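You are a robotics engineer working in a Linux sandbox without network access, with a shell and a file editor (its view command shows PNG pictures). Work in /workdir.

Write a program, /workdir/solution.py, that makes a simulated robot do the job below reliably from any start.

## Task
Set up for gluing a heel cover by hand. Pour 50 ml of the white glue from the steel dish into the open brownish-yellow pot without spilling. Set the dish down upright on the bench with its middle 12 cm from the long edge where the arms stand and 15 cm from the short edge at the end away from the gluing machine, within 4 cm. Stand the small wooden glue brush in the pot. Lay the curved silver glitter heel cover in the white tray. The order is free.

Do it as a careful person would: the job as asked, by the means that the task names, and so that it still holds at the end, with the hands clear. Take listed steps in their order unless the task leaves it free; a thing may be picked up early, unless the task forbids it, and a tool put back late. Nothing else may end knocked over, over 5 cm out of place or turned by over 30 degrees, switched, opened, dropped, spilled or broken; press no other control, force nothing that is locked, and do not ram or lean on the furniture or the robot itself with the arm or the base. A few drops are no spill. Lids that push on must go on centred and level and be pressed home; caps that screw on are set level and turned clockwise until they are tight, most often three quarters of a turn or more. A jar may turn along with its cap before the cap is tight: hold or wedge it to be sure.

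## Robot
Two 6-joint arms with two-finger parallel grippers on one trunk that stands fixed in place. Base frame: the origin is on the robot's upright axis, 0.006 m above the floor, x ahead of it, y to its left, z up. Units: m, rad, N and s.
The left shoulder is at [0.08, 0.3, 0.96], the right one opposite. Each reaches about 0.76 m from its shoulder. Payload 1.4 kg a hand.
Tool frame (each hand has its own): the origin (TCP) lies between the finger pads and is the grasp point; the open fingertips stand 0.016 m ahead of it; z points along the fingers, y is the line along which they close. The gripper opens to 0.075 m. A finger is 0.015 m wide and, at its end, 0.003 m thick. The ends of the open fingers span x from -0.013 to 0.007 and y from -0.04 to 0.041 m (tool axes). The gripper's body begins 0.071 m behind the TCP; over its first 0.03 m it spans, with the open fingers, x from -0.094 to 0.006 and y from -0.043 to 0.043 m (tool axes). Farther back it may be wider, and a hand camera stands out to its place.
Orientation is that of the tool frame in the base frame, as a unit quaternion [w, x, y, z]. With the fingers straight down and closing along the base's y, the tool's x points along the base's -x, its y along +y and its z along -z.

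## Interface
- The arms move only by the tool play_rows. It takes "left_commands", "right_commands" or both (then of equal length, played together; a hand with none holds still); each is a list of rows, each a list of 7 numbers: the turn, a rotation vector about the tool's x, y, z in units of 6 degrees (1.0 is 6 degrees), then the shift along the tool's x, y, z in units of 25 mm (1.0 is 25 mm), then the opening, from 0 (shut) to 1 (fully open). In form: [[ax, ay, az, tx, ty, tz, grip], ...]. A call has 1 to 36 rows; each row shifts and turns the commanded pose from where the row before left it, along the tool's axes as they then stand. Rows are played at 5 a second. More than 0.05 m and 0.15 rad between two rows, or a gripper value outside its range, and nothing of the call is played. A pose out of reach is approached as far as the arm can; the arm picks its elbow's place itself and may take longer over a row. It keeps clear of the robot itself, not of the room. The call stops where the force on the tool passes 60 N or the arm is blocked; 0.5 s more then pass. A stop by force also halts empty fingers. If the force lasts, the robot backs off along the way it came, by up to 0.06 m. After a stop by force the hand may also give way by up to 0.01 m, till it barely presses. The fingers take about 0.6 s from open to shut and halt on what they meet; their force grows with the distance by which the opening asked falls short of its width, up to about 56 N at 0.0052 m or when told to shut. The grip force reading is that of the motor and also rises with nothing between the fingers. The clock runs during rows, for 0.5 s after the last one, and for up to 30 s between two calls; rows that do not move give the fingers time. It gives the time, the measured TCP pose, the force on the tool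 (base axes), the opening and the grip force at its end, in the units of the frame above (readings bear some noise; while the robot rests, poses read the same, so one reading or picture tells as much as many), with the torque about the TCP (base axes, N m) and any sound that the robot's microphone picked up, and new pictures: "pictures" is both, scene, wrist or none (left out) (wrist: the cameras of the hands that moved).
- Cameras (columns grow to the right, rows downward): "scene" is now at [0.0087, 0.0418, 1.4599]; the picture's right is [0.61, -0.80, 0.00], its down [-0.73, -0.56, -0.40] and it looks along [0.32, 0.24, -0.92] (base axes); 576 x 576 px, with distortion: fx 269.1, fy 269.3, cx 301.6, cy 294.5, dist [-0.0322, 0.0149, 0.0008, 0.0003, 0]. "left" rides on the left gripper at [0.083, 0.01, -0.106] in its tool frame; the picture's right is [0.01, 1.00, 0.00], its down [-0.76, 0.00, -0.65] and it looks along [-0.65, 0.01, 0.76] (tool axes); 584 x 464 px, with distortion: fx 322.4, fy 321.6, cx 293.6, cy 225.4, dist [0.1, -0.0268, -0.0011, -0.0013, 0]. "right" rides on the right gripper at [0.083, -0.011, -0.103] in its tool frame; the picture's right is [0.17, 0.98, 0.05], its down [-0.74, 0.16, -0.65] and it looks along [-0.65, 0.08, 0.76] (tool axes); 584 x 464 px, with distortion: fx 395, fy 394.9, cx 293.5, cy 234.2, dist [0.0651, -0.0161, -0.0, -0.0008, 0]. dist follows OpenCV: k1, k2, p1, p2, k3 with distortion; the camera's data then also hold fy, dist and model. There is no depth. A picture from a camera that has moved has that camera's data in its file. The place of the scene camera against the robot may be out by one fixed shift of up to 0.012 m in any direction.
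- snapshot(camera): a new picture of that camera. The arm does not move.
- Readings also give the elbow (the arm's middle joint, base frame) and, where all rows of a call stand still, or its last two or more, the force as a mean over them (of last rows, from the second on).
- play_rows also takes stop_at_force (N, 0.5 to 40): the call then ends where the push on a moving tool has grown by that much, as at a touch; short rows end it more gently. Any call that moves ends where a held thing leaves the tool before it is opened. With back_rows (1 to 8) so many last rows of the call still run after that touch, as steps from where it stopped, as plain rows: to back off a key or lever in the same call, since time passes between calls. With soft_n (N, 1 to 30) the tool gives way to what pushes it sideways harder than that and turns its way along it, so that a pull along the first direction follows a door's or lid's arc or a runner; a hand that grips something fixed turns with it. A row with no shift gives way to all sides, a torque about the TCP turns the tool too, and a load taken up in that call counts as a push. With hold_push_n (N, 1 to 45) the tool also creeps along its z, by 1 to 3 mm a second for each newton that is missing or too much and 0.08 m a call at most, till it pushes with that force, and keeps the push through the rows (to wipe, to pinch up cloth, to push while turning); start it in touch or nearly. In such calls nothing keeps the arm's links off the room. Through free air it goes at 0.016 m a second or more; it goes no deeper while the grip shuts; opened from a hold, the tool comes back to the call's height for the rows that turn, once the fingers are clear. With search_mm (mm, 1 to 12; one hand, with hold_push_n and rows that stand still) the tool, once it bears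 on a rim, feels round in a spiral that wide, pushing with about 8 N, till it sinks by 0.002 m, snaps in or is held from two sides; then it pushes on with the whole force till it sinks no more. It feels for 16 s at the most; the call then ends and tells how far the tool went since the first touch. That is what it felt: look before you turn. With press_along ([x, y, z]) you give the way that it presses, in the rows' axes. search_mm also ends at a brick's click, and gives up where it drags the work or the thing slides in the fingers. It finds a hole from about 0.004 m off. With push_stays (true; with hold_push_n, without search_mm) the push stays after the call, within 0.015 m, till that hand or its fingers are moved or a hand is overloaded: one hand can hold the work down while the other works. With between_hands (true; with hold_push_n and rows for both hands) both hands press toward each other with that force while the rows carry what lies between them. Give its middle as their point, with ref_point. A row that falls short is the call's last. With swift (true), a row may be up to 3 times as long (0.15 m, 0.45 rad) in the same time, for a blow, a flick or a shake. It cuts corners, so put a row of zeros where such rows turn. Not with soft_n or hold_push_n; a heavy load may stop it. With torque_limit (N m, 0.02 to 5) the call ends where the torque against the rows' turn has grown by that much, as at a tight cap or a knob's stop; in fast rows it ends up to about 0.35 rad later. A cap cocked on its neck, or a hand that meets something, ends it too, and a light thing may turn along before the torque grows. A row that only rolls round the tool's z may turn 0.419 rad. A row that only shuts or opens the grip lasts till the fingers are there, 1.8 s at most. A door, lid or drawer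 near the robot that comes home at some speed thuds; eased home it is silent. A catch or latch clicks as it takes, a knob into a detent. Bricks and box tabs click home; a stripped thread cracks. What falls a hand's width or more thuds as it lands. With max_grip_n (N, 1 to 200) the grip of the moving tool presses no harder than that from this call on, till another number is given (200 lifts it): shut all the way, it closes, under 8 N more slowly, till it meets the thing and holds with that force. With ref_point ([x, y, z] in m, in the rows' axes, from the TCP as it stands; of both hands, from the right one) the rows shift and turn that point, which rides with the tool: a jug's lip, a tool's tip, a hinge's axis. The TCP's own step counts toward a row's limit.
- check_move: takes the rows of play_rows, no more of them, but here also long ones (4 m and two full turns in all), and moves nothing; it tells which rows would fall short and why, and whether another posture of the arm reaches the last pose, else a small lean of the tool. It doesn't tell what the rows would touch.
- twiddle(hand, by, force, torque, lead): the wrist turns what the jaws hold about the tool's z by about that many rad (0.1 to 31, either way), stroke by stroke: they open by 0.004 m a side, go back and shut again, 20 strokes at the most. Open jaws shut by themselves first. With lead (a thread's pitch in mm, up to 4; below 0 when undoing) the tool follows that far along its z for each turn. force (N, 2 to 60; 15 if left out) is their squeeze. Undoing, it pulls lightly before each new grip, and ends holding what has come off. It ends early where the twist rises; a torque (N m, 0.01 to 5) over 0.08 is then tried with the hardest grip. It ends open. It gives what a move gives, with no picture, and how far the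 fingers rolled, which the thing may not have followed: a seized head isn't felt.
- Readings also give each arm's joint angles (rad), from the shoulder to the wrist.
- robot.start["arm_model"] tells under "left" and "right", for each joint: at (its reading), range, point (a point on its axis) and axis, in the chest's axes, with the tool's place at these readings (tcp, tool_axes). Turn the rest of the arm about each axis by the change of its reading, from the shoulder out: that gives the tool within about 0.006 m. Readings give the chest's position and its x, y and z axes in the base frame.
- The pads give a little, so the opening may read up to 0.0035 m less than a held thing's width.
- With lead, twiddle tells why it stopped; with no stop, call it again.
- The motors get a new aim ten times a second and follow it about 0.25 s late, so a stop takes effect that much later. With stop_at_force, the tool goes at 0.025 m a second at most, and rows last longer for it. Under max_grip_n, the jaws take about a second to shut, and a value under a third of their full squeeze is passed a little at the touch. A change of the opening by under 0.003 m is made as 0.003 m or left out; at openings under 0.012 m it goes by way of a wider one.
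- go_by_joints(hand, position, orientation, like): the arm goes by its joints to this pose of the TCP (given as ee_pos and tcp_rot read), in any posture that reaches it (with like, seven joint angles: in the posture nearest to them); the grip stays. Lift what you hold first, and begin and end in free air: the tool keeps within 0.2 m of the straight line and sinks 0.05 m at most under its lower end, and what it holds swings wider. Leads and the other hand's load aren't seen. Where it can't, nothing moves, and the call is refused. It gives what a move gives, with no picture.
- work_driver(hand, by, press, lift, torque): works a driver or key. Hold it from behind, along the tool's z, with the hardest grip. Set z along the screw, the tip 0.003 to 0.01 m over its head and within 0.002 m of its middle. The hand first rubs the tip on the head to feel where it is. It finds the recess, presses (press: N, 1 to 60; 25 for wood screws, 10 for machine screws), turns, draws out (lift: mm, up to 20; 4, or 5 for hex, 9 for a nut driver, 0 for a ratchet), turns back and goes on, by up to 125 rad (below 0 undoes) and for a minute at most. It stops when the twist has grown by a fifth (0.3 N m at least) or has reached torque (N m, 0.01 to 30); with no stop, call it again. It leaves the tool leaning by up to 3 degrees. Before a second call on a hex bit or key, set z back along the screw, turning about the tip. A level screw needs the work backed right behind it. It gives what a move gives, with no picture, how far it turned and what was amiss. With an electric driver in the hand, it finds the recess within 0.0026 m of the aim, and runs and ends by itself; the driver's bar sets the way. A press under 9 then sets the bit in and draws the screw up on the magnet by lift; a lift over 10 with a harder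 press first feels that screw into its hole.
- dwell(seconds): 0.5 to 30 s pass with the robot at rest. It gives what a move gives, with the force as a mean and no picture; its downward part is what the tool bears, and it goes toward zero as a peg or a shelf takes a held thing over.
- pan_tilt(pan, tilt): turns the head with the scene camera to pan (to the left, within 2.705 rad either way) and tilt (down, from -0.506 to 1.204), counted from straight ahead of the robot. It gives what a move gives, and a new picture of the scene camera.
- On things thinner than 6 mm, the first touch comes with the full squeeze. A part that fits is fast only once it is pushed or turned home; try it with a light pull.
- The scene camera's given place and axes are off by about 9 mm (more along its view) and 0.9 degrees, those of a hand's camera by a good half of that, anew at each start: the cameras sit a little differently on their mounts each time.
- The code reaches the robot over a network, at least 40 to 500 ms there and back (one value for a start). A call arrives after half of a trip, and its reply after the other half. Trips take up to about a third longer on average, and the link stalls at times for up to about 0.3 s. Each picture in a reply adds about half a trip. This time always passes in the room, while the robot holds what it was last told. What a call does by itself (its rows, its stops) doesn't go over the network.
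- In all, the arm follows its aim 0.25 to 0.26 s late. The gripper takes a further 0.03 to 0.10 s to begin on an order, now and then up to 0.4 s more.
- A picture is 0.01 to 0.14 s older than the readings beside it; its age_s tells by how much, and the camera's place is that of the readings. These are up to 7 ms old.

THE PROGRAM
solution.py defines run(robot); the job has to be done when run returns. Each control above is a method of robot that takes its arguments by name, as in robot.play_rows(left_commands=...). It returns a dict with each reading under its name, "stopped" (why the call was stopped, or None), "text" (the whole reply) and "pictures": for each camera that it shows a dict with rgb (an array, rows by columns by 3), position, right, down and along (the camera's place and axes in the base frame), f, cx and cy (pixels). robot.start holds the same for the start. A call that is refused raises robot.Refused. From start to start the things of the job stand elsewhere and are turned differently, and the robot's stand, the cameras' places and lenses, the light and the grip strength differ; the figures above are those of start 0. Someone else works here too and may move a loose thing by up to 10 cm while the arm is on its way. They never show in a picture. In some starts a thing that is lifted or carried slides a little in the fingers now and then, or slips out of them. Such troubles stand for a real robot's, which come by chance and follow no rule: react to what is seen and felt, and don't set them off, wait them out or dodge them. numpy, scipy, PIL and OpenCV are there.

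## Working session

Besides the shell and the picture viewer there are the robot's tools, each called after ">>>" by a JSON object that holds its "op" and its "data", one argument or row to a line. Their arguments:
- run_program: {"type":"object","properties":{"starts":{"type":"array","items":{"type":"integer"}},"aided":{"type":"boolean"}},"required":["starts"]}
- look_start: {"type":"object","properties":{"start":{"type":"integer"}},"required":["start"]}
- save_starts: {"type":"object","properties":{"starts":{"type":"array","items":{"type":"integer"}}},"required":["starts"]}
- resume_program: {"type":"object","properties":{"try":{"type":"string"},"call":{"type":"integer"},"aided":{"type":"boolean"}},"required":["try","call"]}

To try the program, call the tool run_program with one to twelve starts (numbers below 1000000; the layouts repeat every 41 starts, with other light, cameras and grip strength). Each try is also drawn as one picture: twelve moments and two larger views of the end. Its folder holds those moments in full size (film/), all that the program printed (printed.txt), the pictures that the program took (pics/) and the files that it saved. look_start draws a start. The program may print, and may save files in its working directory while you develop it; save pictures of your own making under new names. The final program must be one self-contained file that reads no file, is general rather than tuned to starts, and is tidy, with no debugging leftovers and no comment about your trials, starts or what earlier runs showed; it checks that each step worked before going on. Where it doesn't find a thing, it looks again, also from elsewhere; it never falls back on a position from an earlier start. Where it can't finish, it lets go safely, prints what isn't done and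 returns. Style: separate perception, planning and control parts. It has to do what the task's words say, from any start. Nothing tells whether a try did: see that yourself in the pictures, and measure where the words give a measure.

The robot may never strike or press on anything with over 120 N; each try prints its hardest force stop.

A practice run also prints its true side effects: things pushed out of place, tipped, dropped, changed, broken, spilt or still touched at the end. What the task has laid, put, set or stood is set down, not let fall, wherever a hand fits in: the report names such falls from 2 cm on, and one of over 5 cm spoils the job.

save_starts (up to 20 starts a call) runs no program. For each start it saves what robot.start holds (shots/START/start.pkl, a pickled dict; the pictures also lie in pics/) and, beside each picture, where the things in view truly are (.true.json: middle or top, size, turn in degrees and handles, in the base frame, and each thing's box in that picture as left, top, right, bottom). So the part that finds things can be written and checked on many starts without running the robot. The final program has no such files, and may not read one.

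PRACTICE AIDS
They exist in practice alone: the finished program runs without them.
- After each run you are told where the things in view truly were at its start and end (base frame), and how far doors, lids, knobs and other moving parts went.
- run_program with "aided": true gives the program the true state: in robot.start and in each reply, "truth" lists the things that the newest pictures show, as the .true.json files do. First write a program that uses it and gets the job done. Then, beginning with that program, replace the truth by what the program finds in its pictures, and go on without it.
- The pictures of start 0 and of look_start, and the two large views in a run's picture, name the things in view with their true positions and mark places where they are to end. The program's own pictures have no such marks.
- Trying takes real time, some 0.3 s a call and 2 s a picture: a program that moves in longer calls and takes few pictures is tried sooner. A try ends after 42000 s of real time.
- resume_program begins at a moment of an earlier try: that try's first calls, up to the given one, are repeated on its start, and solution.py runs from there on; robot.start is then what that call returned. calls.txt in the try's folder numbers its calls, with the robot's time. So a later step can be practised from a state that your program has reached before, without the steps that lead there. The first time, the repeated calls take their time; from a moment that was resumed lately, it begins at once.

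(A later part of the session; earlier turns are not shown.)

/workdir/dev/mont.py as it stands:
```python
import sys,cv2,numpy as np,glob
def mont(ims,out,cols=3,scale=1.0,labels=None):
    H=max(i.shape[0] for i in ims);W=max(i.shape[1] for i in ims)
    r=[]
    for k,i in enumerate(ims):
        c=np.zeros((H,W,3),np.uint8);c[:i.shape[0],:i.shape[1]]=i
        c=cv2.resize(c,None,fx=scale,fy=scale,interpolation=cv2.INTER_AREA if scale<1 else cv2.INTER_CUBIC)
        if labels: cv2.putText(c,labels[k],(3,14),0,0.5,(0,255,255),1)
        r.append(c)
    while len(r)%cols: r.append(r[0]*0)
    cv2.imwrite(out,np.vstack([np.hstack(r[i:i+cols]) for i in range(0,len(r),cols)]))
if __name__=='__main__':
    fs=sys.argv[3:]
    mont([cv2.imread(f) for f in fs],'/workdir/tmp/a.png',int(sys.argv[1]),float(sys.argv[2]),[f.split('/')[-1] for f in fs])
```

View /workdir/tmp/a.png

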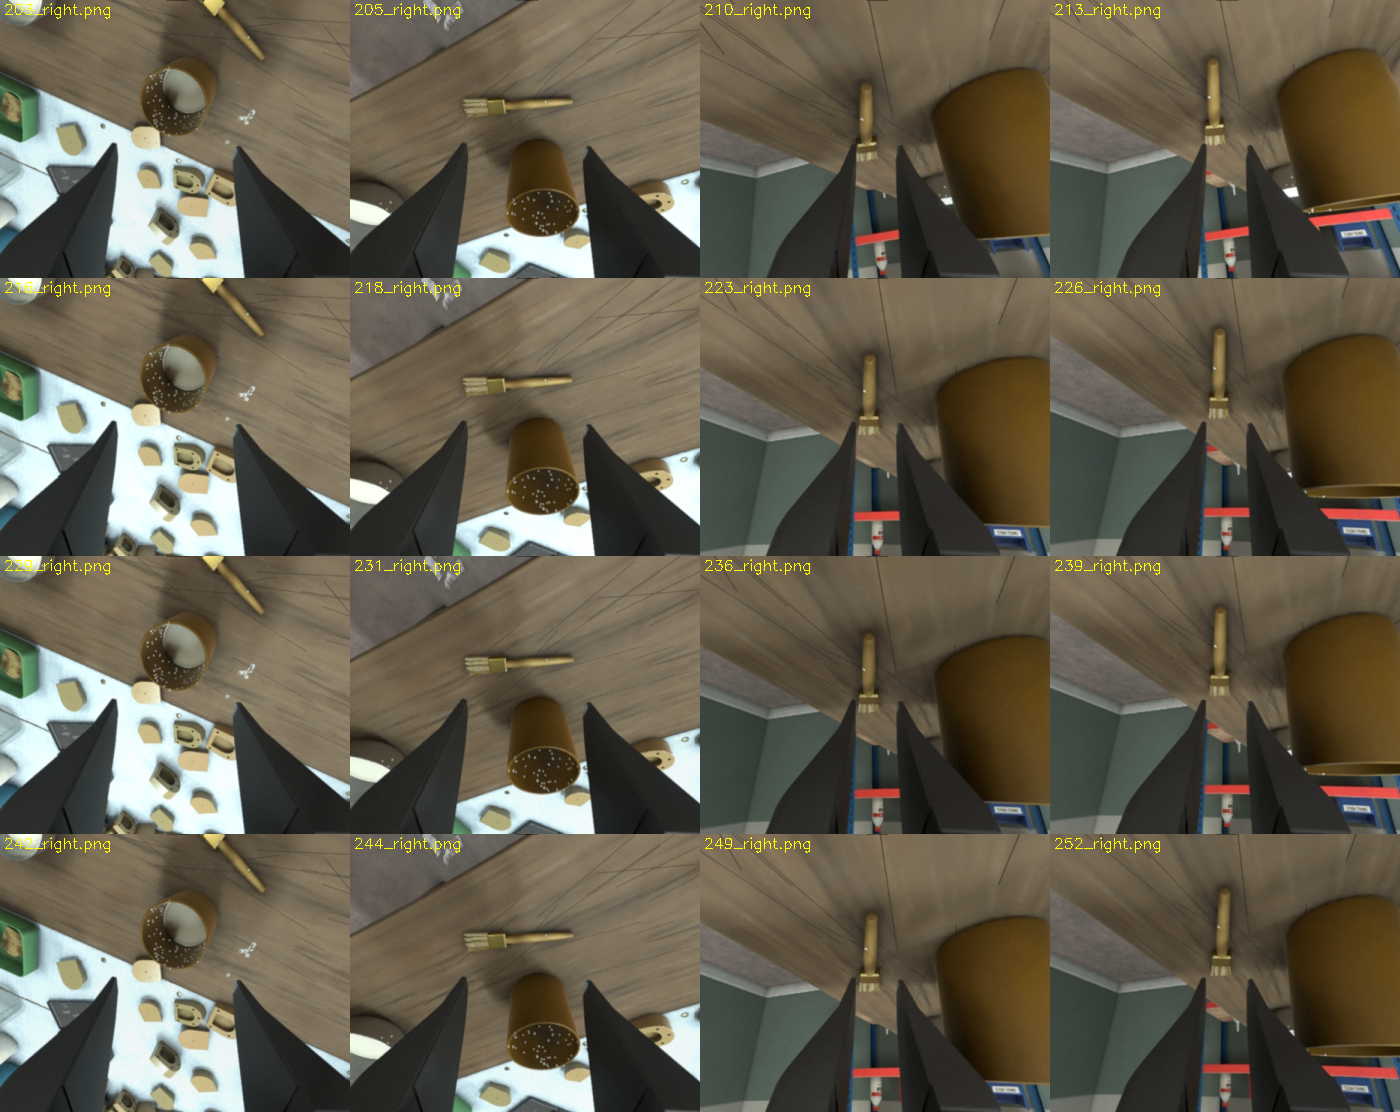

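```bash
cd /workdir && cat src/30_flat.py src/80_scene.py
```

```text
# ---- things that lie flat ---------------------------------------------------
def mirrored(half, flip):
    """A closed outline from one half of it."""
    half = np.array(half, float) * 1e-3
    return tuple(map(tuple, np.vstack([half, half[::-1] * flip, half[:1]])))


def paleness(tone):
    return np.maximum(tone @ np.float32([0.3, -1.0, 1.0]), -0.05)


def yellowness(tone):
    return np.maximum(tone @ np.float32([0.3, 0.0, -1.0]), -0.05)


# Outlines run anticlockwise (mm).  The brush's head is toward +x, the cover's back toward +y.
Pattern = namedtuple("Pattern", "name outline height feature least")
COVER = Pattern("heel cover", mirrored(
    [(0, -14.5), (20, -16.5), (40, -22), (73, -30), (79, -19), (80, -8), (60, 2), (40, 9), (20, 13),
     (0, 14.5)], [-1, 1]), 0.001, paleness, 0.55)
BRUSH = Pattern("brush", mirrored(
    [(-57.5, -3), (-30, -4.8), (0, -4.6), (13, -3.8), (14, -7.5), (31, -7.5), (57.5, -9.5)],
    [1, -1]), BRUSH_RADIUS, yellowness, 0.5)
TRAY = Pattern("tray", mirrored(
    [(-85, -38), (-82, -46), (-73, -50), (73, -50), (82, -46), (85, -38)], [1, -1]), TRAY_SIZE[2], paleness, 0.5)

Sighting = namedtuple("Sighting", "pose size score")


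def along_outline(outline, spacing):
    """Evenly spaced points of an outline and its inward normals there."""
    run = np.r_[0, np.cumsum(np.linalg.norm(np.diff(outline, axis=0), axis=1))]
    marks = np.linspace(0, run[-1], int(run[-1] / spacing) + 2)
    points = np.c_[np.interp(marks, run, outline[:, 0]), np.interp(marks, run, outline[:, 1])]
    return (points[1:] + points[:-1]) / 2, unit(np.diff(points, axis=0)) @ [[0, 1], [-1, 0]]


class Chart:
    """A view redrawn from above, as if all that it shows lay in one level plane."""

    def __init__(self, view, frame, xs, ys, cell):
        self.frame, self.cell, self.corner = frame, cell, np.array([xs[0], ys[0]])
        self.x, self.y = np.meshgrid(np.arange(*xs, cell), np.arange(*ys, cell))
        self.points = frame.to_world(np.stack([self.x, self.y, 0 * self.x], -1))
        pixels = view.project(self.points)
        self.shown = view.shows(pixels)
        self.tone = tones(sample(blur(view.rgb, 0.6), pixels))

    def slopes(self, feature, soft=0.15):
        """The feature's gradient, with all clear edges of about unit length."""
        smooth = blur(feature, 1.0)
        slope = np.stack([cv2.Sobel(smooth, -1, 1, 0), cv2.Sobel(smooth, -1, 0, 1)], -1)
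        weight = morph(self.shown, cv2.MORPH_ERODE, 1) / (np.linalg.norm(slope, axis=-1) + soft)
        return (slope * weight[..., None]).astype(np.float32)

    def match(self, outline, slopes, angles, allowed, ample=0.7):
        """Where an outline, higher inside than outside, best follows the slopes.

        Its score suffers if less than an ample share of it shows.
        """
        points, normals = along_outline(outline, self.cell)
        half = int(np.linalg.norm(points, axis=1).max() / self.cell) + 1
        best = (-1.0,)
        for angle in angles:
            spin = turn_z(angle)[:2, :2].T
            columns, rows = (np.round(points @ spin / self.cell).astype(int) + half).T
            kernel = np.zeros((2 * half + 1, 2 * half + 1, 2), np.float32)
            np.add.at(kernel, (rows, columns), normals @ spin)
            score = allowed * sum(cv2.filter2D(slopes[..., i], -1, kernel[..., i],
                                               borderType=cv2.BORDER_CONSTANT) for i in range(2))
            at = score.argmax()
            best = max(best, (score.flat[at], self.x.flat[at], self.y.flat[at], angle))

        def cells(x):
            return (points @ turn_z(x[2])[:2, :2].T * x[3] + x[:2] - self.corner) / self.cell

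        def agreement(x):
            return (sample(slopes, cells(x)) * (normals @ turn_z(x[2])[:2, :2].T)).sum(1).mean()

        start = np.r_[best[1:], 1.0]
        steps = np.vstack([np.zeros(4), np.diag([self.cell, self.cell, 0.03, 0.03])])
        x = minimize(lambda x: 4 * (x[3] - 1) ** 2 - agreement(x), start, method="Nelder-Mead",
                     options=dict(initial_simplex=start + steps, xatol=2e-4, fatol=1e-3)).x
        shown = sample(self.shown.astype(np.float32), cells(x)).mean()
        return Sighting(self.frame @ Pose(np.r_[x[:2], 0], turn_z(x[2])), x[3],
                        agreement(x) / max(shown, ample))


class Bench(namedtuple("Bench", "frame scale")):
    """The bench top.  Its frame is at the front corner away from the machine, y to the back."""

    @property
    def z(self):
        return self.frame.p[2]

    @property
    def strip(self):
        return STRIP_WIDTH * self.scale

    @property
    def goal(self):
        return self.frame.to_world([-GOAL_FROM_END, GOAL_FROM_FRONT, 0])

    def chart(self, view, height, near=None, reach=0.0):
        """A chart of the bare strip, or of a part of it, with tones taken against the wood's."""
        middle = self.frame.to_world([-0.5, 0.15, 0]) if near is None else near
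        cell = np.clip(0.7 * np.linalg.norm(middle - view.pose.p) / view.lens[0, 0], 0.0015, 0.0025)
        x, y, _ = self.frame.to_local(middle)
        wide, deep = (0.6, 0.28) if near is None else (reach, reach)
        chart = Chart(view, self.frame.raised(height), (x - wide, x + wide), (y - deep, y + deep), cell)
        bare = chart.tone[chart.shown & (chart.y > 0) & (chart.y < self.strip) & (chart.x < 0)]
        if len(bare) < 500:
            return None
        warmth = bare[:, 1] - bare[:, 2]
        chart.tone -= np.median(bare[warmth >= np.percentile(warmth, 25)], axis=0)
        return chart


def find_flat(view, bench, pattern, known=None):
    """The pose of a flat thing on the bench, anywhere or not far from a known pose, or None."""
    chart = bench.chart(view, pattern.height * bench.scale, known and known.p, 0.22)
    if chart is None:
        return None
    chart.shown &= (chart.y > -0.06) & (chart.x < -0.005)
    outline, slopes = np.multiply(pattern.outline, bench.scale), chart.slopes(pattern.feature(chart.tone))
    yaw = bearing(bench.frame.R.T @ known.R[:, 0]) if known else 0.0
    half = 90 if pattern is TRAY else 180
    likely = (chart.y > -0.015) * (chart.x < -0.04) * np.where(chart.y < bench.strip - 0.02, 1.0, 0.5)
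    found = chart.match(outline, slopes, yaw + np.radians(np.arange(-half, half, 5)), likely,
                        ample=0.45 if pattern is TRAY else 0.7)     # the trunk may hide half of the tray
    least = pattern.least
    if known:
        same = chart.match(outline, slopes, yaw + np.radians([-5, 0, 5]),
                           np.linalg.norm((chart.points - known.p) * FLAT, axis=-1) < 0.02, ample=0.4)
        if same.score >= found.score:
            found, least = same, 0.8 * least
    pose = found.pose if found.score > least else None
    return pattern is COVER and found.score < 0.7 and find_creased(chart, bench, yaw) or pose


def find_creased(chart, bench, yaw):
    """The pose of a cover that doesn't lie flat, from the two ends of its pale patch, or None."""
    pale = morph(chart.shown & (blur(paleness(chart.tone), 1.0) > 0.3), cv2.MORPH_CLOSE, 2)
    for patch in blobs(pale, 0.0015 / chart.cell ** 2):
        points = np.c_[chart.x[patch], chart.y[patch], np.zeros(patch.sum())]
        middle = points.mean(0)
        _, spread, axes = np.linalg.svd(points - middle, full_matrices=False)
        along = (points - middle) @ axes[0] * np.sign(axes[0] @ heading(yaw))
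        ends = [points[abs(along - at) < 0.008] for at in (-0.032, 0.032)]
        if len(points) * chart.cell ** 2 < 0.0065 and 0 < middle[1] < bench.strip and spread[0] > 1.35 * spread[1] \
                and min(map(len, ends)) > 10:
            first, last = (end.mean(0) for end in ends)
            return chart.frame @ Pose((first + last) / 2, turn_z(bearing(last - first)))
    return None


def cover_share(view, tray, scale):
    """The share of the tray's smooth floor that shows the cover's edges and glitter."""
    span = np.outer(TRAY_SIZE[:2] / 2 - 0.018, [-scale, scale])
    chart = Chart(view, tray.raised((0.012 - TRAY_SIZE[2]) * scale), *span, 0.001)
    sight = chart.points[..., None, :] + (view.pose.p - chart.points)[..., None, :] * np.linspace(0.1, 0.7, 13)[:, None]
    clear = box_distance(sight, TRUNK).min(-1) > 0.012
    detail = np.linalg.norm(blur(chart.tone, 1.0) - blur(chart.tone, 2.5), axis=-1)[chart.shown & clear]
    return (detail > 0.018).mean() if len(detail) else 0.0


def changed_share(before, after):
    """The share of a vessel's opening that looks unlike it did, narrow fringes aside."""
    change, inside = after[0] - before[0], before[1]
    change -= np.median(change[inside], axis=0)
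    return morph(inside & (np.linalg.norm(change, axis=-1) > 0.25), cv2.MORPH_OPEN, 1).sum() / inside.sum()


def peak(strength, places, width):
    """The height of a curve's highest peak, and its place."""
    near = slice(max(strength.argmax() - width, 0), strength.argmax() + width + 1)
    return strength.max(), np.average(places[near], weights=strength[near] ** 4 + 1e-18)


def find_edge(chart, axis, around, span, reach=0.03):
    """How clearly and where, near a guess, the colour changes along a whole straight line of the chart."""
    tone, shown = (a if axis == 0 else a.swapaxes(0, 1) for a in (chart.tone, chart.shown))
    across, along = (chart.x[0], chart.y[:, 0]) if axis == 0 else (chart.y[:, 0], chart.x[0])
    rows = (along > span[0]) & (along < span[1])
    smooth = cv2.blur(tone[rows], (1, 9)) * np.float32([0.5, 2, 2])
    step = np.linalg.norm(smooth[:, 4:] - smooth[:, :-4], axis=-1)
    step *= shown[rows, 4:] & shown[rows, :-4]
    strength = (step / (step + 0.15)).mean(0) * np.exp(-((across[2:-2] - around) / reach) ** 2)
    return peak(strength, across[2:-2], 2)


def find_shore(view, frame, span):
    """How clearly and where, along a frame's x axis, a sharp step or a dark line marks the glue's edge."""
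    chart = Chart(view, frame, np.add(span, [-0.007, 0.007]), (-0.02, 0.02), 0.0007)
    light = cv2.blur(chart.tone[..., 0], (1, 7))
    fine = blur(light, 1.0) - blur(light, 3.0)
    line, step = np.median(-fine, axis=0), np.median(np.gradient(fine, axis=1), axis=0)
    return peak(np.hypot(np.maximum(line, 0), 4 * step)[10:-10], chart.x[0, 10:-10], 4)


def read_tilt(view, dish, expected_axis):
    """The tilt of a pouring dish, from how far the glue's surface reaches from the lip to the floor, or None."""
    lip = dish.p + unit(np.cross(np.cross(UP, dish.axis), dish.axis)) * (DISH.top - DISH.wall) * dish.scale
    depth = DISH.depth * dish.scale
    tilts = angle_between(expected_axis, UP) + np.radians([15, -4])     # it can sag in the fingers, but hardly rise
    span = depth / np.sin(np.maximum(tilts, radians(25))) + GLUE_CREEP
    clear, width = max(find_shore(view, Pose(lip, turn_z(bearing(-expected_axis) + skew)), span)
                       for skew in np.arange(-4, 5) * 0.05)
    return math.asin(min(depth / (width - GLUE_CREEP), 1)) if clear > 0.009 else None


def find_bench(view):
    """The bench, from the corner of its white mat and its own edges, or None."""
    chart = Chart(view, Pose(UP * BENCH_HEIGHT, np.eye(3)), (0.1, 1.5), (-0.8, 0.7), 0.005)
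    usual, bright = np.percentile(chart.tone[chart.shown, 0], [40, 97])
    white = np.clip(((chart.tone[..., 0] - usual) / (bright - usual) - 0.3) * 2, 0, 1) * chart.shown
    middle = np.array([-0.2, 0.1])
    corner = np.array([(-0.6, 0.0), (0.0, 0.0), (0.0, 0.45)]) - middle
    mat = chart.match(corner, chart.slopes(white, 0.8), np.radians(np.arange(-135, 0, 1.5)),
                      blur(white, 12) > 0.15)
    if mat.score < 0.3:
        return None
    frame = mat.pose @ Pose(np.r_[-middle * mat.size - [0, STRIP_WIDTH], 0], np.eye(3))
    chart = Chart(view, frame, (-0.65, 0.1), (-0.1, 0.36), 0.002)
    front, back = (find_edge(chart, 1, y, (-0.6, -0.02))[1] for y in (0.0, STRIP_WIDTH))
    corner = frame.to_world([find_edge(chart, 0, 0.005, (0.02, 0.24))[1], front, 0])
    # A larger bench is also higher, so the strip's apparent width gives both.
    eye = view.pose.p[2]
    size = (back - front) / STRIP_WIDTH / (eye - BENCH_HEIGHT)
    scale = size * eye / (1 + size * BENCH_HEIGHT)
    return Bench(Pose(view.at_height(corner, BENCH_HEIGHT * scale), frame.R), scale)


def find_vessel(view, bench, shape, near=None, reach=0.12):
    """A vessel that stands on the bench, found by its colour and then its outline, or None."""
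    chart = bench.chart(view, shape.height * bench.scale * 0.6, near, reach + 0.05)
    if chart is None:
        return None
    if shape is POT:
        like = np.clip(-chart.tone[..., 2] / 0.8, 0, 1) * (chart.tone[..., 0] < 0.15) * chart.shown
    else:
        like = np.clip(paleness(chart.tone) / 0.25, 0, 1) * chart.shown
    inner, outer = (cv2.filter2D(like, -1, kernel / kernel.sum())
                    for kernel in (disc(shape.top * 0.95 / chart.cell), disc(shape.top * 1.5 / chart.cell)))
    score = (inner - outer) * ((chart.y > 0) & (chart.y < bench.strip + 0.05) & (chart.x < 0))
    finder, found = VesselFinder(view), []
    while score.max() > 0.1 and len(found) < 5:
        spot = chart.points.reshape(-1, 3)[score.argmax()]
        score[np.linalg.norm(chart.points - spot, axis=-1) < 0.06] = 0
        guess = Vessel(shape, bench.scale, spot + UP * shape.height * bench.scale * 0.4,
                       level=0.022 if shape is DISH else None)
        vessel = finder.find_filled(guess, 0.025) if shape is DISH else finder.find(guess, 0.025)
        if vessel and abs(vessel.centre[2] - guess.centre[2]) > 0.12 * (view.pose.p[2] - bench.z):
            vessel = None
        if vessel and vessel.support > 0.85:
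            return vessel
        found.append(vessel)
    return max((v for v in found if v and v.support > 0.68), key=lambda v: v.support, default=None)


# =============================================================================
# The job
# =============================================================================
THINGS = (DISH, POT, COVER, BRUSH, TRAY)
HEAD_TURNS = [(-0.2, 1.0), (-0.55, 0.9), (0.2, 1.1)]     # pan and tilt
# How large each thing is, and from how far a hand's camera looks at it.
LOOKS = {DISH: (0.06, 0.21), POT: (0.065, 0.24), COVER: (0.08, 0.27), BRUSH: (0.065, 0.25), TRAY: (0.09, 0.34)}


class Workplace:
    """Keeps what is known of the bench and its things, and looks to keep it true."""

    def __init__(self, robot):
        self.link = Link(robot)
        self.hand, self.other = Arm(self.link, "right"), Arm(self.link, "left")
        self.bench = None
        self.places = {}                    # a Vessel or a Pose for each thing that is on the bench
        self.head_shift = np.zeros(3)       # brings the head camera into line with the hand's

    def partner(self, arm):
        return self.other if arm is self.hand else self.hand

    def room(self, arm, *without, partner_rests=False):
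        """What an arm has to keep clear of."""
        still = self.partner(arm)
        balls = still.model.balls(plan_rest(still.model) if partner_rests else still.pose, still.opening)
        as_read = balls + np.r_[arm.model.offset - still.model.offset, 0]       # the robot's own guard goes by these
        places = {thing: place for thing, place in self.places.items() if thing not in without}
        return Room(self.bench, places, np.vstack([balls, as_read]))

    def rest(self, arm):
        if arm.goal.gap(plan_rest(arm.model))[0] > 0.03:
            arm.travel(self.room(arm), plan_rest(arm.model))

    def head_view(self, pan, tilt):
        view = View(self.link.call("pan_tilt", pan=pan, tilt=tilt)["pictures"]["scene"])
        view.hide(box_corners(TRUNK) + heading(0) * 0.012)
        view.hide_balls(np.vstack([self.hand.balls, self.other.balls]))
        view.pose = view.pose.shifted(self.head_shift)
        return view

    def find(self, view, thing, anywhere=False):
        """Where a view shows a thing, or None."""
        known = None if anywhere else self.places.get(thing)
        if isinstance(thing, Pattern):
            return find_flat(view, self.bench, thing, known)
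        close = known and VesselFinder(view).find_again(known)
        support = close.support if close else 0.0
        farther = support < 0.8 and find_vessel(view, self.bench, thing, known and known.p)
        if farther and farther.support > support + 0.03:
            return farther
        unmoved = thing is POT and close and np.linalg.norm(close.p - known.p) < 0.012
        return close if support > (0.56 if unmoved else 0.65) else None     # drops may hide much of its rim

    def note(self, view, thing, place):
        """Keep a place; a vessel stands upright, and on the bench if its size tells its distance badly."""
        if isinstance(place, Vessel):
            place = place.but(axis=UP)
            if np.linalg.norm(place.centre - view.pose.p) > 0.6:
                place.centre = view.at_height(place.centre, self.bench.z + place.height)
        self.places[thing] = place

    def sight(self, arm, thing):
        """Look for a thing from where a hand is, and return the view if it is there.

        A vessel also serves as a plumb line for the arm.
        """
        view = arm.look(calibrate=True)
        view.hide_balls(self.partner(arm).balls)
        place = self.find(view, thing)
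        if place is None:
            return None
        if isinstance(place, Vessel):
            if angle_between(place.axis, UP) > radians(12):
                return None
            place = place.carried(view.pose.inverse())
            arm.model.learn_upright(arm.pose, view.pose.R @ place.axis)
            view.pose = arm.model.camera(arm.pose)
            place = place.carried(view.pose)
        self.note(view, thing, place)
        return view

    def face(self, arm, target, radius, distance):
        if not arm.holds:
            arm.grip = FULL_OPENING
        arm.travel(self.room(arm), plan_look(arm.model, self.room(arm), target, radius, distance))

    def inspect(self, arm, thing, distance=None):
        """Measure a thing's place with a hand's camera, and return the view."""
        radius, usual = LOOKS[thing]
        for _ in range(3):
            expected = self.locate(thing).p
            self.face(arm, expected, radius, distance or usual)
            view = self.sight(arm, thing)
            if view and apart(expected, self.places[thing].p) < 0.15 * (distance or usual):
                return view
            if view is None:
                with suppress(Trouble):
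                    self.face(arm, expected, radius + 0.06, 0.42)
                if not self.sight(arm, thing):
                    self.survey([thing])
        raise Trouble(f"the {thing.name} can't be made out from close by")

    def locate(self, thing):
        if thing not in self.places:
            self.survey([thing])
        return self.places[thing]

    def survey(self, things):
        """Find things with the head camera, or else with the hands' cameras along the bench."""
        self.rest(self.other)
        self.rest(self.hand)
        missing = list(things)
        for view in self.overviews():
            for thing in list(missing):
                place = self.find(view, thing, anywhere=True)
                if place is not None:
                    self.note(view, thing, place)
                    missing.remove(thing)
            if not missing:
                return
        raise Trouble(f"the {missing[0].name} is not to be found")

    def overviews(self):
        for pan, tilt in HEAD_TURNS:
            view = self.head_view(pan, tilt)
            self.bench = self.bench or find_bench(view)
            if self.bench:
                yield view
        if self.bench is None:
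            raise Trouble("the bench is not to be found")
        for arm, along in ((self.other, (-0.65, -0.8)), (self.hand, (-0.5, -0.25))):
            for x in along:
                with suppress(Trouble):
                    self.face(arm, self.bench.frame.to_world([x, 0.13, 0]), 0.06, 0.42)
                yield arm.look()
            self.rest(arm)

    def calibrate(self):
        """Measure the workplace's size, and the head camera's error, by two looks at the dish."""
        hand, rough, pot, sights = self.hand, self.locate(DISH), self.locate(POT), []
        for distance in (0.42, 0.21):
            view = self.inspect(hand, DISH, distance)
            sights.append((hand.read_pose, self.places[DISH].centre - view.pose.p))
        far, near = (hand.model.camera(hand.model.as_true(pose)).p for pose, _ in sights)
        apparent = sights[0][1] - sights[1][1]
        size = np.clip((near - far) @ apparent / (apparent @ apparent), 0.95, 1.05)
        weight = 0.4 if np.linalg.norm(near - far - apparent) < 0.035 else 0.0      # else it was moved meanwhile
        scale = self.bench.scale * size ** weight
        dish = self.places[DISH].rescaled(scale, near)
        if apart(dish.p, rough.p) > 0.03:       # it may have been moved since the head saw it
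            self.survey([DISH])
            rough = min(rough, self.places[DISH], key=lambda seen: apart(seen.p, dish.p))
        shift = dish.foot - rough.foot
        self.head_shift = shift if apart(dish.p, rough.p) < 0.06 else shift * UP
        self.bench = Bench(self.bench.frame.shifted(self.head_shift), scale)
        self.places = {thing: place.shifted(self.head_shift) for thing, place in self.places.items()}
        self.places.update({DISH: dish, POT: pot.shifted(self.head_shift).but(scale=scale)})

    def look_closely(self, arm, thing, pose):
        """Where a thing is, as seen from a pose close by it, or from higher up if it doesn't show well from there."""
        known, room = self.places[thing], self.room(arm, thing)
        slope = radians(8 if isinstance(known, Vessel) else 22)
        for higher in (0.0, 0.02):
            arm.follow(plan_close_look(arm.model, room, pose, known.p, slope, higher))
            arm.settle(0.003)
            if self.sight(arm, thing):
                if apart(known.p, self.places[thing].p) > 0.03:
                    break
                return self.places[thing]
        raise Moved(f"the {thing.name} is not where it was")

    def home_in(self, arm, thing, goal, *stages):
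        """Near a goal at a thing by stages, looking at each, and return the goal as corrected."""
        for stage in stages:
            for _ in range(4):
                before = self.places[thing]
                now = self.look_closely(arm, thing, stage(goal))
                goal = now @ before.inverse() @ goal if isinstance(now, Pose) else goal.shifted(now.p - before.p)
                if goal.gap(arm.pose)[1] > 0.35:
                    raise Moved(f"the {thing.name} has turned")
                if np.linalg.norm(now.p - before.p) < 0.005:
                    break
        return goal

    def land_at(self, arm, thing, grasp):
        """Set the fingertips on the bench at a flat thing; what they feel corrects the arm's height."""
        for _ in range(3):
            grasp = self.home_in(arm, thing, grasp, lambda pose: pose.raised(0.03))
            if not arm.touch_down(grasp, 0.03):
                raise Trouble("the fingers don't find the bench")
            error = arm.pose.p[2] - grasp.p[2]
            arm.model.offset = arm.model.offset - UP * error
            if abs(error) < 0.005:
                break
        return grasp

    def watch_pot(self):
        """Measure the pot, have the other hand watch it, and bring what the two see into line."""
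        hand, other = self.hand, self.other
        self.inspect(hand, POT)
        known = self.places[POT]
        self.rest(hand)
        other.grip = FULL_OPENING
        other.travel(self.room(other), plan_watch(other.model, self.room(other), known))
        if not self.sight(other, POT):
            raise Moved("the pot doesn't show to the other hand")
        error, self.places[POT] = known.p - self.places[POT].p, known
        if np.linalg.norm(error) > 0.03:
            self.inspect(hand, POT)
            if apart(known.p, self.places[POT].p) > 0.02:
                raise Moved("the pot is not where it was")
        other.model.offset = other.model.offset + error
        self.places[POT] = known

    def check_pot(self, in_front):
        """A view from the watching hand, in which the pot has to stand where it stood."""
        view, known = self.other.look(), self.places[POT]
        view.hide_balls(self.hand.balls)
        clear = copy.deepcopy(view)
        clear.hide(in_front)
        if VesselFinder(clear).support(known) < 0.58:
            self.note(view, POT, find_vessel(view, self.bench, POT, known.p) or known)
            raise Moved("the pot is not where it was")
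        return view
```

```bash
cd /workdir && cat dev/lib.py && grep -n "def plan_close_look" -A22 solution.py && sed -n 2280,2397p solution.py && cat dev/build.sh && cat dev/shim.py dev/trace.py 2>/dev/null | head -120; ls dev
```

```text
import glob,pickle,json,sys,time
import numpy as np
np.set_printoptions(precision=4, suppress=True, linewidth=170)
for f in sorted(glob.glob('/workdir/src/[0-9]*.py')): exec(compile(open(f).read(),f,'exec'))
from mont import mont
def toolpose(o,h):
    l=o.get('last',o); q=l[h+'_tcp_rot']
    return Pose(np.array(l[h+'_ee_pos']),Rotation.from_quat([*q[1:],q[0]]).as_matrix())
def truth(s): return {t['name']:t for t in json.load(open(f'/workdir/shots/{s%41}/pics/000_scene.true.json'))['things']}
def load(r): return pickle.load(open(glob.glob(f'/workdir/runs/{r}')[0]+'/log.pkl','rb'))
def draw(view,vs,up=None,k=2,crop=None):
    im=cv2.resize(view.rgb[...,::-1],None,fx=k,fy=k,interpolation=cv2.INTER_CUBIC); P=[]
    for v in vs:
        if v is None: continue
        e=v.edges(view.pose.p); px,n=v.trace(view,e); P.append(px)
        for p,kk in zip(px[::2],e[::2,0]): cv2.circle(im,tuple(((p+.5)*k-.5).round().astype(int)),1,[(0,255,0),(255,255,0),(255,0,0),(255,0,255),(0,0,255)][int(kk)],-1)
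    if crop and P:
        P=np.vstack(P); c=(P.min(0)+P.max(0))/2*k; w=int(np.ptp(P,axis=0).max()*k*1.2); im=cv2.resize(cv2.getRectSubPix(im,(w,w),tuple(map(float,c.round()))),(crop,crop),interpolation=cv2.INTER_AREA)
    elif crop: im=cv2.resize(im,(crop,crop),interpolation=cv2.INTER_AREA)
    return im
def true_bench(s):
    b=truth(s)['bench back strip']; u=-heading(radians(b['yaw']))
    return Bench(Pose(np.array(b['top'])+u*b['size'][0]*(.5+.05/1.32)-np.cross(UP,u)*(b['size'][1]/2+.017),np.c_[u,np.cross(UP,u),UP]),b['size'][0]/1.32)
def poly(im,view,P,col,k=2):
    cv2.polylines(im,[((view.project(P)+.5)*k-.5).round().astype(np.int32)],False,col,1)
def outl(im,view,pat,pose,s,col=(0,255,0),k=2): poly(im,view,pose.to_world(np.c_[np.array(pat.outline)*s,np.zeros(len(pat.outline))]),col,k)
def true_places(s,T=None):
    T=T or truth(s); b=true_bench(s); P={}
    for sh,nm in ((DISH,'steel glue dish'),(POT,'yellow glue pot')): P[sh]=Vessel(sh,b.scale,np.r_[T[nm]['centre'][:2],b.z+sh.height*b.scale],level=.022 if sh is DISH else None)
    for pat,nm in ((BRUSH,'glue brush'),(TRAY,'white work tray')): P[pat]=Pose(np.r_[T[nm]['centre'][:2],b.z+pat.height*b.scale],turn_z(radians(T[nm]['yaw'])))
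    c=T['long glitter heel cover']; oc=np.array(c['own_corners']); P[COVER]=Pose(np.r_[c['centre'][:2],b.z+.001],turn_z(bearing(oc[2]-oc[1])))
    return b,P
def ves(d):
    v=Vessel(DISH if d['shape']=='dish' else POT,d['scale'],d['centre'],d['axis'],d['level']); return v
def logview(o):
    c,p=next(iter(o['pictures'].items())); v=View(p); v.pose=Pose(*o['pose']); v.hidden=np.unpackbits(o['hidden']).reshape(v.hidden.shape)*np.uint8(255); v.cam=c
    if c=='left': v.hide_balls(o['balls'])
    return v
def mm(v): return (np.asarray(v)*1000).round(1)
import os; exec(os.environ.get('SET',''))
def rebuild(L,i):
    from t_park import Fake
    o=L[i][1]; w=Workplace(Fake(L[0][1])); w.link.readings.update(o['last']); w.bench=Bench(Pose(*o['bench'][0]),o['bench'][1])
    N={t.name:t for t in THINGS}; w.places={N[k]:ves(p) if isinstance(p,dict) else Pose(*p) for k,p in o['places'].items()}
    for a in (w.hand,w.other):
        T=Pose(*o['tools'][a.side]); r=a.read_pose; a.model.offset=T.p-r.p; a.aim=r; a.grip=a.opening
        sw=bearing(r.to_world(a.model.kinematics.wrist)-a.model.kinematics.base); a.model.droop=turn_z(-sw)@turn_vector(r.R@T.R.T)
    return w
1178:def plan_close_look(model, room, pose, target, slope, higher):
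1179-    """The pose, lifted till its camera looks down on a point at least so steeply, and then so much higher."""
1180-    eye = model.camera(pose).p
1181-    rise = max(target[2] + apart(eye, target) * math.tan(slope) - eye[2], 0) + higher
1182-    return rise > 0 and lifted(model, room, pose, rise) or pose
1183-
1184-
1185-def cost_of(option):
1186-    """An option is None if it is impossible, else a tuple that begins with its cost."""
1187-    return option[0] if option else math.inf
1188-
1189-
1190-def ranked(options):
1191-    """The possible options, cheapest first."""
1192-    return sorted((option for option in options if cost_of(option) < math.inf), key=cost_of)
1193-
1194-
1195-def cheapest(options):
1196-    return next(iter(ranked(options)), None)
1197-
1198-
1199-# The cover is pinched up into a fold, with both fingertips pressing on it.
1200-FOLD_OPENING = 0.060
    def way_to_goal(self):
        self.work.inspect(self.arm, DISH)
        return apart(self.work.places[DISH].p, self.work.bench.goal)


class StandBrush(Step):
    words = "standing the brush in the pot"

    def do(self):
        work = self.work
        work.rest(work.other)
        before = self.look_into_pot()
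        self.fetch()
        self.stand()
        work.rest(work.other)
        if changed_share(before, self.look_into_pot()) < 0.02:
            del work.places[BRUSH]
            raise Trouble("the brush doesn't show in the pot")

    def look_into_pot(self):
        return VesselFinder(self.work.inspect(self.arm, POT)).opening(self.work.places[POT])

    def fetch(self):
        work, arm = self.work, self.arm
        for _ in range(3):
            work.inspect(arm, BRUSH)
            plan = required(plan_brush(arm.model, work.room(arm, BRUSH), work.places[BRUSH], work.places[POT]),
                            "take the brush to the pot")
            self.pick_up(plan.grasp)
            if plan.stopover is None:
                return
            self.lay_down(plan.stopover)
        raise Trouble("no hold on the brush lets it be stood up")

    def pick_up(self, planned):
        work, arm = self.work, self.arm
        arm.grip = BRUSH_OPENING
        arm.travel(work.room(arm), planned.raised(0.04))
        above = lifted(arm.model, work.room(arm, BRUSH), planned, BRUSH_LIFT)
        grasp = work.land_at(arm, BRUSH, planned)
        along = work.places[BRUSH].R[:, 0]      # across it, the fingers centre the brush themselves
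        self.origin = grasp.shifted(along * (along @ (arm.pose.p - grasp.p)))
        self.in_hand = self.origin.inverse() @ work.places[BRUSH]
        arm.set_grip(0.0, step=0.013)
        if not 0.003 < arm.opening < 0.014:
            arm.set_grip(BRUSH_OPENING)
            raise Trouble("the fingers missed the brush")
        del work.places[BRUSH]
        arm.load = brush_load(self.in_hand, work.bench.scale)
        arm.follow(above, speed=0.08)

    def lay_down(self, release):
        work, arm = self.work, self.arm
        arm.travel(work.room(arm), release.raised(0.04))
        arm.touch_down(release, 0.025)
        work.places[BRUSH], arm.load = arm.pose @ self.in_hand, NO_LOAD
        arm.set_grip(BRUSH_OPENING, step=0.013)
        self.withdraw()

    def bring_over_pot(self):
        """Hold the brush upright over the pot, as seen from just beside; return the pose for letting go."""
        work, arm = self.work, self.arm
        for _ in range(4):
            pot, room = work.places[POT], work.room(arm)
            release = required(plan_standing(arm.model, room, pot, self.in_hand), "stand the brush up")[1]
            arm.travel(room, plan_glance(arm.model, room, over_rim(release, pot), arm.load))
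            arm.settle(0.003)
            if not work.sight(arm, POT):
                work.inspect(arm, POT)
            release = release.shifted(work.places[POT].p - pot.p)
            above = over_rim(release, pot)
            if apart(pot.p, work.places[POT].p) < 0.015 and min(map(arm.model.slack, (release, above))) > 0.04:
                arm.travel(work.room(arm), above)
                return release
        raise Trouble("the brush can't be brought over the pot")

    def stand(self):
        work, arm = self.work, self.arm
        doubted = None
        for _ in range(3):
            release, pot = self.bring_over_pot(), work.places[POT]
            arm.settle(0.003)
            arm.follow(release.raised(0.03), speed=0.06)
            seen = VesselFinder(arm.look()).find(pot, 0.015)
            if seen and apart(seen.p, pot.p) < 0.015 or doubted and apart(doubted.p, pot.p) < 0.01:
                return self.let_go(release)
            doubted = pot
            arm.follow(over_rim(release, pot), speed=0.06)
        raise Trouble("the pot keeps moving")

    def let_go(self, release):
        arm = self.arm
        if not arm.holds:
            raise Trouble("the brush has slipped out of the fingers")
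        arm.touch_down(release, 0.002)
        arm.set_grip(BRUSH_OPENING, step=0.009)
        arm.load = NO_LOAD
        arm.follow(release.shifted(UP * 0.025 - release.R[:, 2] * 0.04), speed=0.06)
        self.work.places[BRUSH] = release @ self.in_hand

    def put_back(self):
        arm, pot = self.arm, self.work.places[POT]
        rise = pot.centre[2] + BRUSH_LENGTH - arm.goal.p[2]
        if rise > 0 and apart(arm.goal.p, pot.p) < 0.06:
            arm.follow(arm.goal.raised(rise), speed=0.05)
        self.lay_down(self.origin)


def run(robot):
    work = Workplace(robot)
    lost = LookRound(work).attempt()
    for step in (LayCover(work), PourGlue(work), PlaceDish(work), StandBrush(work)):
        trouble = lost or ("a hand is not free" if work.hand.holds or work.other.holds else step.attempt())
        print(f"Not done: {step.words}: {trouble}." if trouble else f"Done: {step.words}.")
    for arm in (work.other, work.hand):
        with suppress(Trouble):
            if not arm.holds:
                work.rest(arm)
#!/bin/bash
cd /workdir; cat src/[0-9]*.py > solution.py
for f in "$@"; do cat dev/$f >> solution.py; done
python -m py_compile solution.py && wc -l solution.py

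# ---- dev shim ----
import pickle, time, traceback
np.set_printoptions(precision=4, suppress=True, linewidth=170)
class Proxy:
    def __init__(s, robot):
        s._r = robot; s.start = robot.start; s.Refused = robot.Refused; s.log = [('start', dict(robot.start))]; s.T = {}; s.tag = ''
        s.last = dict(robot.start); s.note(robot.start); s.t0 = time.time(); s.extra = {}
    def note(s, o):
        for x in o.get('truth') or []: s.T[x['name']] = x
    def __getattr__(s, name):
        f = getattr(s._r, name)
        def g(**k):
            t = time.time(); o = f(**k); d = dict(o); s.note(o)
            if 'left_ee_pos' in o: s.last = {a: b for a, b in o.items() if a not in ('pictures', 'truth', 'text')}
            d.update(last=s.last, args=k, control=name, wall=(t - s.t0, time.time() - t),
                     stack='/'.join(f.name for f in traceback.extract_stack()[-7:-1]))
            for a, b in s.extra.items(): d[a] = b()
            s.log.append((s.tag, d)); return o
        return g
    def save(s): pickle.dump(s.log, open('log.pkl', 'wb')); print('wall', round(time.time() - s.t0), 'clock', s.last['clock'], 'calls', len(s.log))

# ---- dev trace ----
def mm(v): return (np.asarray(v) * 1000).round(1)
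TRUE = {'dish': 'steel glue dish', 'pot': 'yellow glue pot', 'heel cover': 'long glitter heel cover', 'brush': 'glue brush', 'tray': 'white work tray'}
G = {}
OUT = __import__('io').StringIO()
def say(*a):
    for f in [OUT] + [None] * (a[0] in ('RECOVER', 'poured', 'dumped', 'scale')): print(f"[{len(G['r'].log)-1:3d} {G['r'].last['clock']:6.1f}]", *a, file=f)
def hook(cls, name, after=None, before=None):
    f = getattr(cls, name) if isinstance(cls, type) else globals()[name]
    def g(*a, **k):
        if before: before(*a, **k)
        t = time.process_time()
        try: o = f(*a, **k)
        except Trouble as e:
            if not getattr(e, 'said', 0): e.said = 1; say('!!', name, type(e).__name__, e)
            raise
        G['dt'] = time.process_time() - t
        if after:
            try: after(o, *a, **k)
            except Exception as e: print('hook', name, repr(e))
        return o
    if isinstance(cls, type): setattr(cls, name, g)
    else: globals()[name] = g
def vs(v): return f"sup {getattr(v,'support',0):.2f}" + (f" lev {v.level*1000:.1f} ml {v.content():.1f} shore {getattr(v,'shore',0):.2f}" if v.level else '')
def a_note(o, w, view, thing, place):
    p = w.places[thing]; t = G['r'].T.get(TRUE[thing.name]); c = p.p - UP * (p.height / 2 if isinstance(p, Vessel) else .015 if thing is TRAY else 0)
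    say('note', thing.name, c.round(3), 'd', round(np.linalg.norm(view.pose.p - p.p), 2), vs(p) if isinstance(p, Vessel) else f"yaw {np.degrees(bearing(p.R[:,0])):.0f} {G.get('flat')}", 'err', t and mm(c - t['centre']), G.pop('droop', ''))
def a_flat(o, *a, **k): G['flat'] = G.get('flat', '')[-10:] + f' {o.size:.2f}/{o.score:.2f}'
def st(tag):
    def f(o, h, *a, **k): say(tag, o, h.side, 'lag', mm(h.pose.p - h.goal.p), 'z', mm(h.pose.p[2] - G['w'].bench.z), 'Fz', h.reading('ft_force')[2], 'M', round(h.pose.R[:, 0] @ h.reading('moment'), 2), 'g', mm(h.opening), h.reading('finger_force'))
    return f
def plain(x): return dict(x.__dict__, shape=x.shape.name) if isinstance(x, Vessel) else tuple(x) if x is not None else None
def a_view(v, *a, **k):
    w = G['w']; s = G.get('step')
    G['r'].log[-1][1].update(pose=tuple(v.pose), hidden=np.packbits(v.hidden > 0), bench=w.bench and (tuple(w.bench.frame), w.bench.scale), places={t.name: plain(p) for t, p in w.places.items()},
        tools={h.side: tuple(h.pose) for h in (w.hand, w.other)}, balls=w.hand.balls, in_hand=plain(getattr(s, 'in_hand', None)), T=dict(G['r'].T))
def b_do(s): G['step'] = s; G['r'].tag = type(s).__name__; say('=====', s.words)
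hook(Workplace, '__init__', before=lambda w, r: G.update(w=w)); hook(Workplace, 'note', a_note); hook(Chart, 'match', a_flat); hook(None, 'find_creased', lambda o, *a: say('creased', o and o.p))
hook(Workplace, 'calibrate', lambda o, w: say('scale', round(w.bench.scale, 4), 'true', G['r'].T and round(G['r'].T['bench back strip']['size'][0] / 1.32, 4), 'head', mm(w.head_shift), 'cam', mm(w.hand.camera_shifts).tolist(), 'goal', w.bench.goal))
hook(Workplace, 'sight', lambda o, w, arm, t: o or say('not seen', t.name))
hook(Workplace, 'watch_pot', lambda o, w: say('watch offset', mm(w.other.model.offset), 'cam', mm(w.other.camera_shifts).tolist()))
hook(Workplace, 'home_in'); hook(Workplace, 'check_pot'); hook(Arm, 'play'); hook(Arm, 'follow')
hook(ArmModel, 'learn_upright', lambda o, m, *a: G.update(droop=np.degrees(m.droop[:2]).round(1)))
hook(VesselFinder, 'support', lambda o, *a: o < .8 and say('pot support', round(o, 2)))
hook(StandBrush, 'bring_over_pot', lambda o, s: say('over pot', mm(s.in_hand.p)))
hook(Workplace, 'land_at', lambda o, w, a, *x: say('landed', mm(a.model.offset), mm(a.camera_shifts).tolist()))
hook(PourGlue, 'take_stock', lambda o, s: s.poured and say('poured', 'stock', round(s.poured, 1)))
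hook(Arm, 'look', a_view); hook(Workplace, 'head_view', a_view)
for n in ('touch_down', 'press_evenly', 'set_grip'): hook(Arm, n, st(n))
hook(DishStep, 'measure_hold', lambda o, s, *a: say('hold', mm(hold_depth(s.in_hand)), 'axis', np.degrees(s.arm.pose.R @ s.in_hand.axis)[:2].round(1), 'g', mm(s.arm.opening), 'trim', mm(s.arm.trim), 'lag', mm(s.arm.pose.p - s.arm.goal.p)))
for n in ('plan_cover', 'plan_brush', 'plan_dish'): hook(None, n, lambda o, *a, n=n: say(n, o and (round(float(o[0]), 2), round(np.degrees(angle_between(o[1].R[:, 2], -UP))), bool(getattr(o, 'stopover', 0))), f"{G['dt']:.1f}s"))
def subclasses(c): return [x for s in c.__subclasses__() for x in [s] + subclasses(s)]
for c in subclasses(Step):
    if 'do' in c.__dict__: hook(c, 'do', before=b_do)
def a_rec(s):
    e = __import__('sys').exc_info()[1]; say('RECOVER', repr(e))
    if not isinstance(e, Trouble): traceback.print_exc(file=__import__('sys').stdout)
hook(Step, 'recover', before=a_rec)
hook(None, 'cover_share', lambda o, *a: say('cover share', round(o, 2)))
hook(PourGlue, 'aim', lambda o, s, **k: say('aim off', mm(s.pot.p - s.work.places[POT].p), 'tilt', np.degrees([s.tilt, angle_between(s.arm.pose.R @ s.in_hand.axis, UP), G.pop('read', 0) or 0, s.tilt_error]).round(1), 'lag', mm(s.arm.pose.p - s.arm.goal.p), G.get('best')))
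hook(None, 'read_tilt', lambda o, *a: G.update(read=o)); hook(VesselFinder, "find_afar", lambda o, *a: G.update(best=o and vs(o)))
hook(None, 'changed_share', lambda o, *a: say('changed', round(o, 3)))
hook(PourGlue, 'meter', lambda o, s, *a: say('poured', round(s.poured, 1)))
job = run
def extra(w): pass
def run(robot):
    r = G['r'] = Proxy(robot)
    try: job(r); r.tag = 'extra'; extra(G['w'])
    except Exception: traceback.print_exc(file=__import__('sys').stdout)
    finally: r.save(); open('trace.txt', 'w').write(OUT.getvalue())
ba.py
base.py
build.sh
dump.py
e1.py
e2.py
e3.py
e4.py
e5.py
e6.py
e7.py
ed.py
fitm.py
geo.py
geo2.py
held.py
lib.py
mkplain.py
mkres.py
mont.py
obs.py
only_cover.py
only_pour.py
probe.py
shim.py
show.py
state.py
t_afar.py
t_afar2.py
t_aim.py
t_close.py
t_drag.py
t_elev.py
t_end.py
t_false.py
t_fold.py
t_fric.py
t_goal.py
t_guard.py
t_guard2.py
t_guard3.py
t_guard4.py
t_hand.py
t_held.py
t_hold.py
t_kin.py
t_lag.py
t_lev.py
t_lip.py
t_lip2.py
t_look.py
t_ml.py
t_near.py
t_pair.py
t_park.py
t_plan.py
t_pot.py
t_rect.py
t_s.py
t_scene.py
t_share.py
t_shore2.py
t_slip.py
t_speck.py
t_tilt.py
t_tips.py
t_touch.py
t_ves.py
t_when.py
t_x.py
t_y.py
t_z.py
tips.py
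tr.sh
trace.py
v_balls.py
v_drops.py
v_floor.py
v_floor2.py
v_gauge.py
v_hold.py
v_miss.py
v_pics.py
v_pot.py
v_pour.py
v_prof.py
v_seq.py
x_close.py
x_side.py
zoom.py
```

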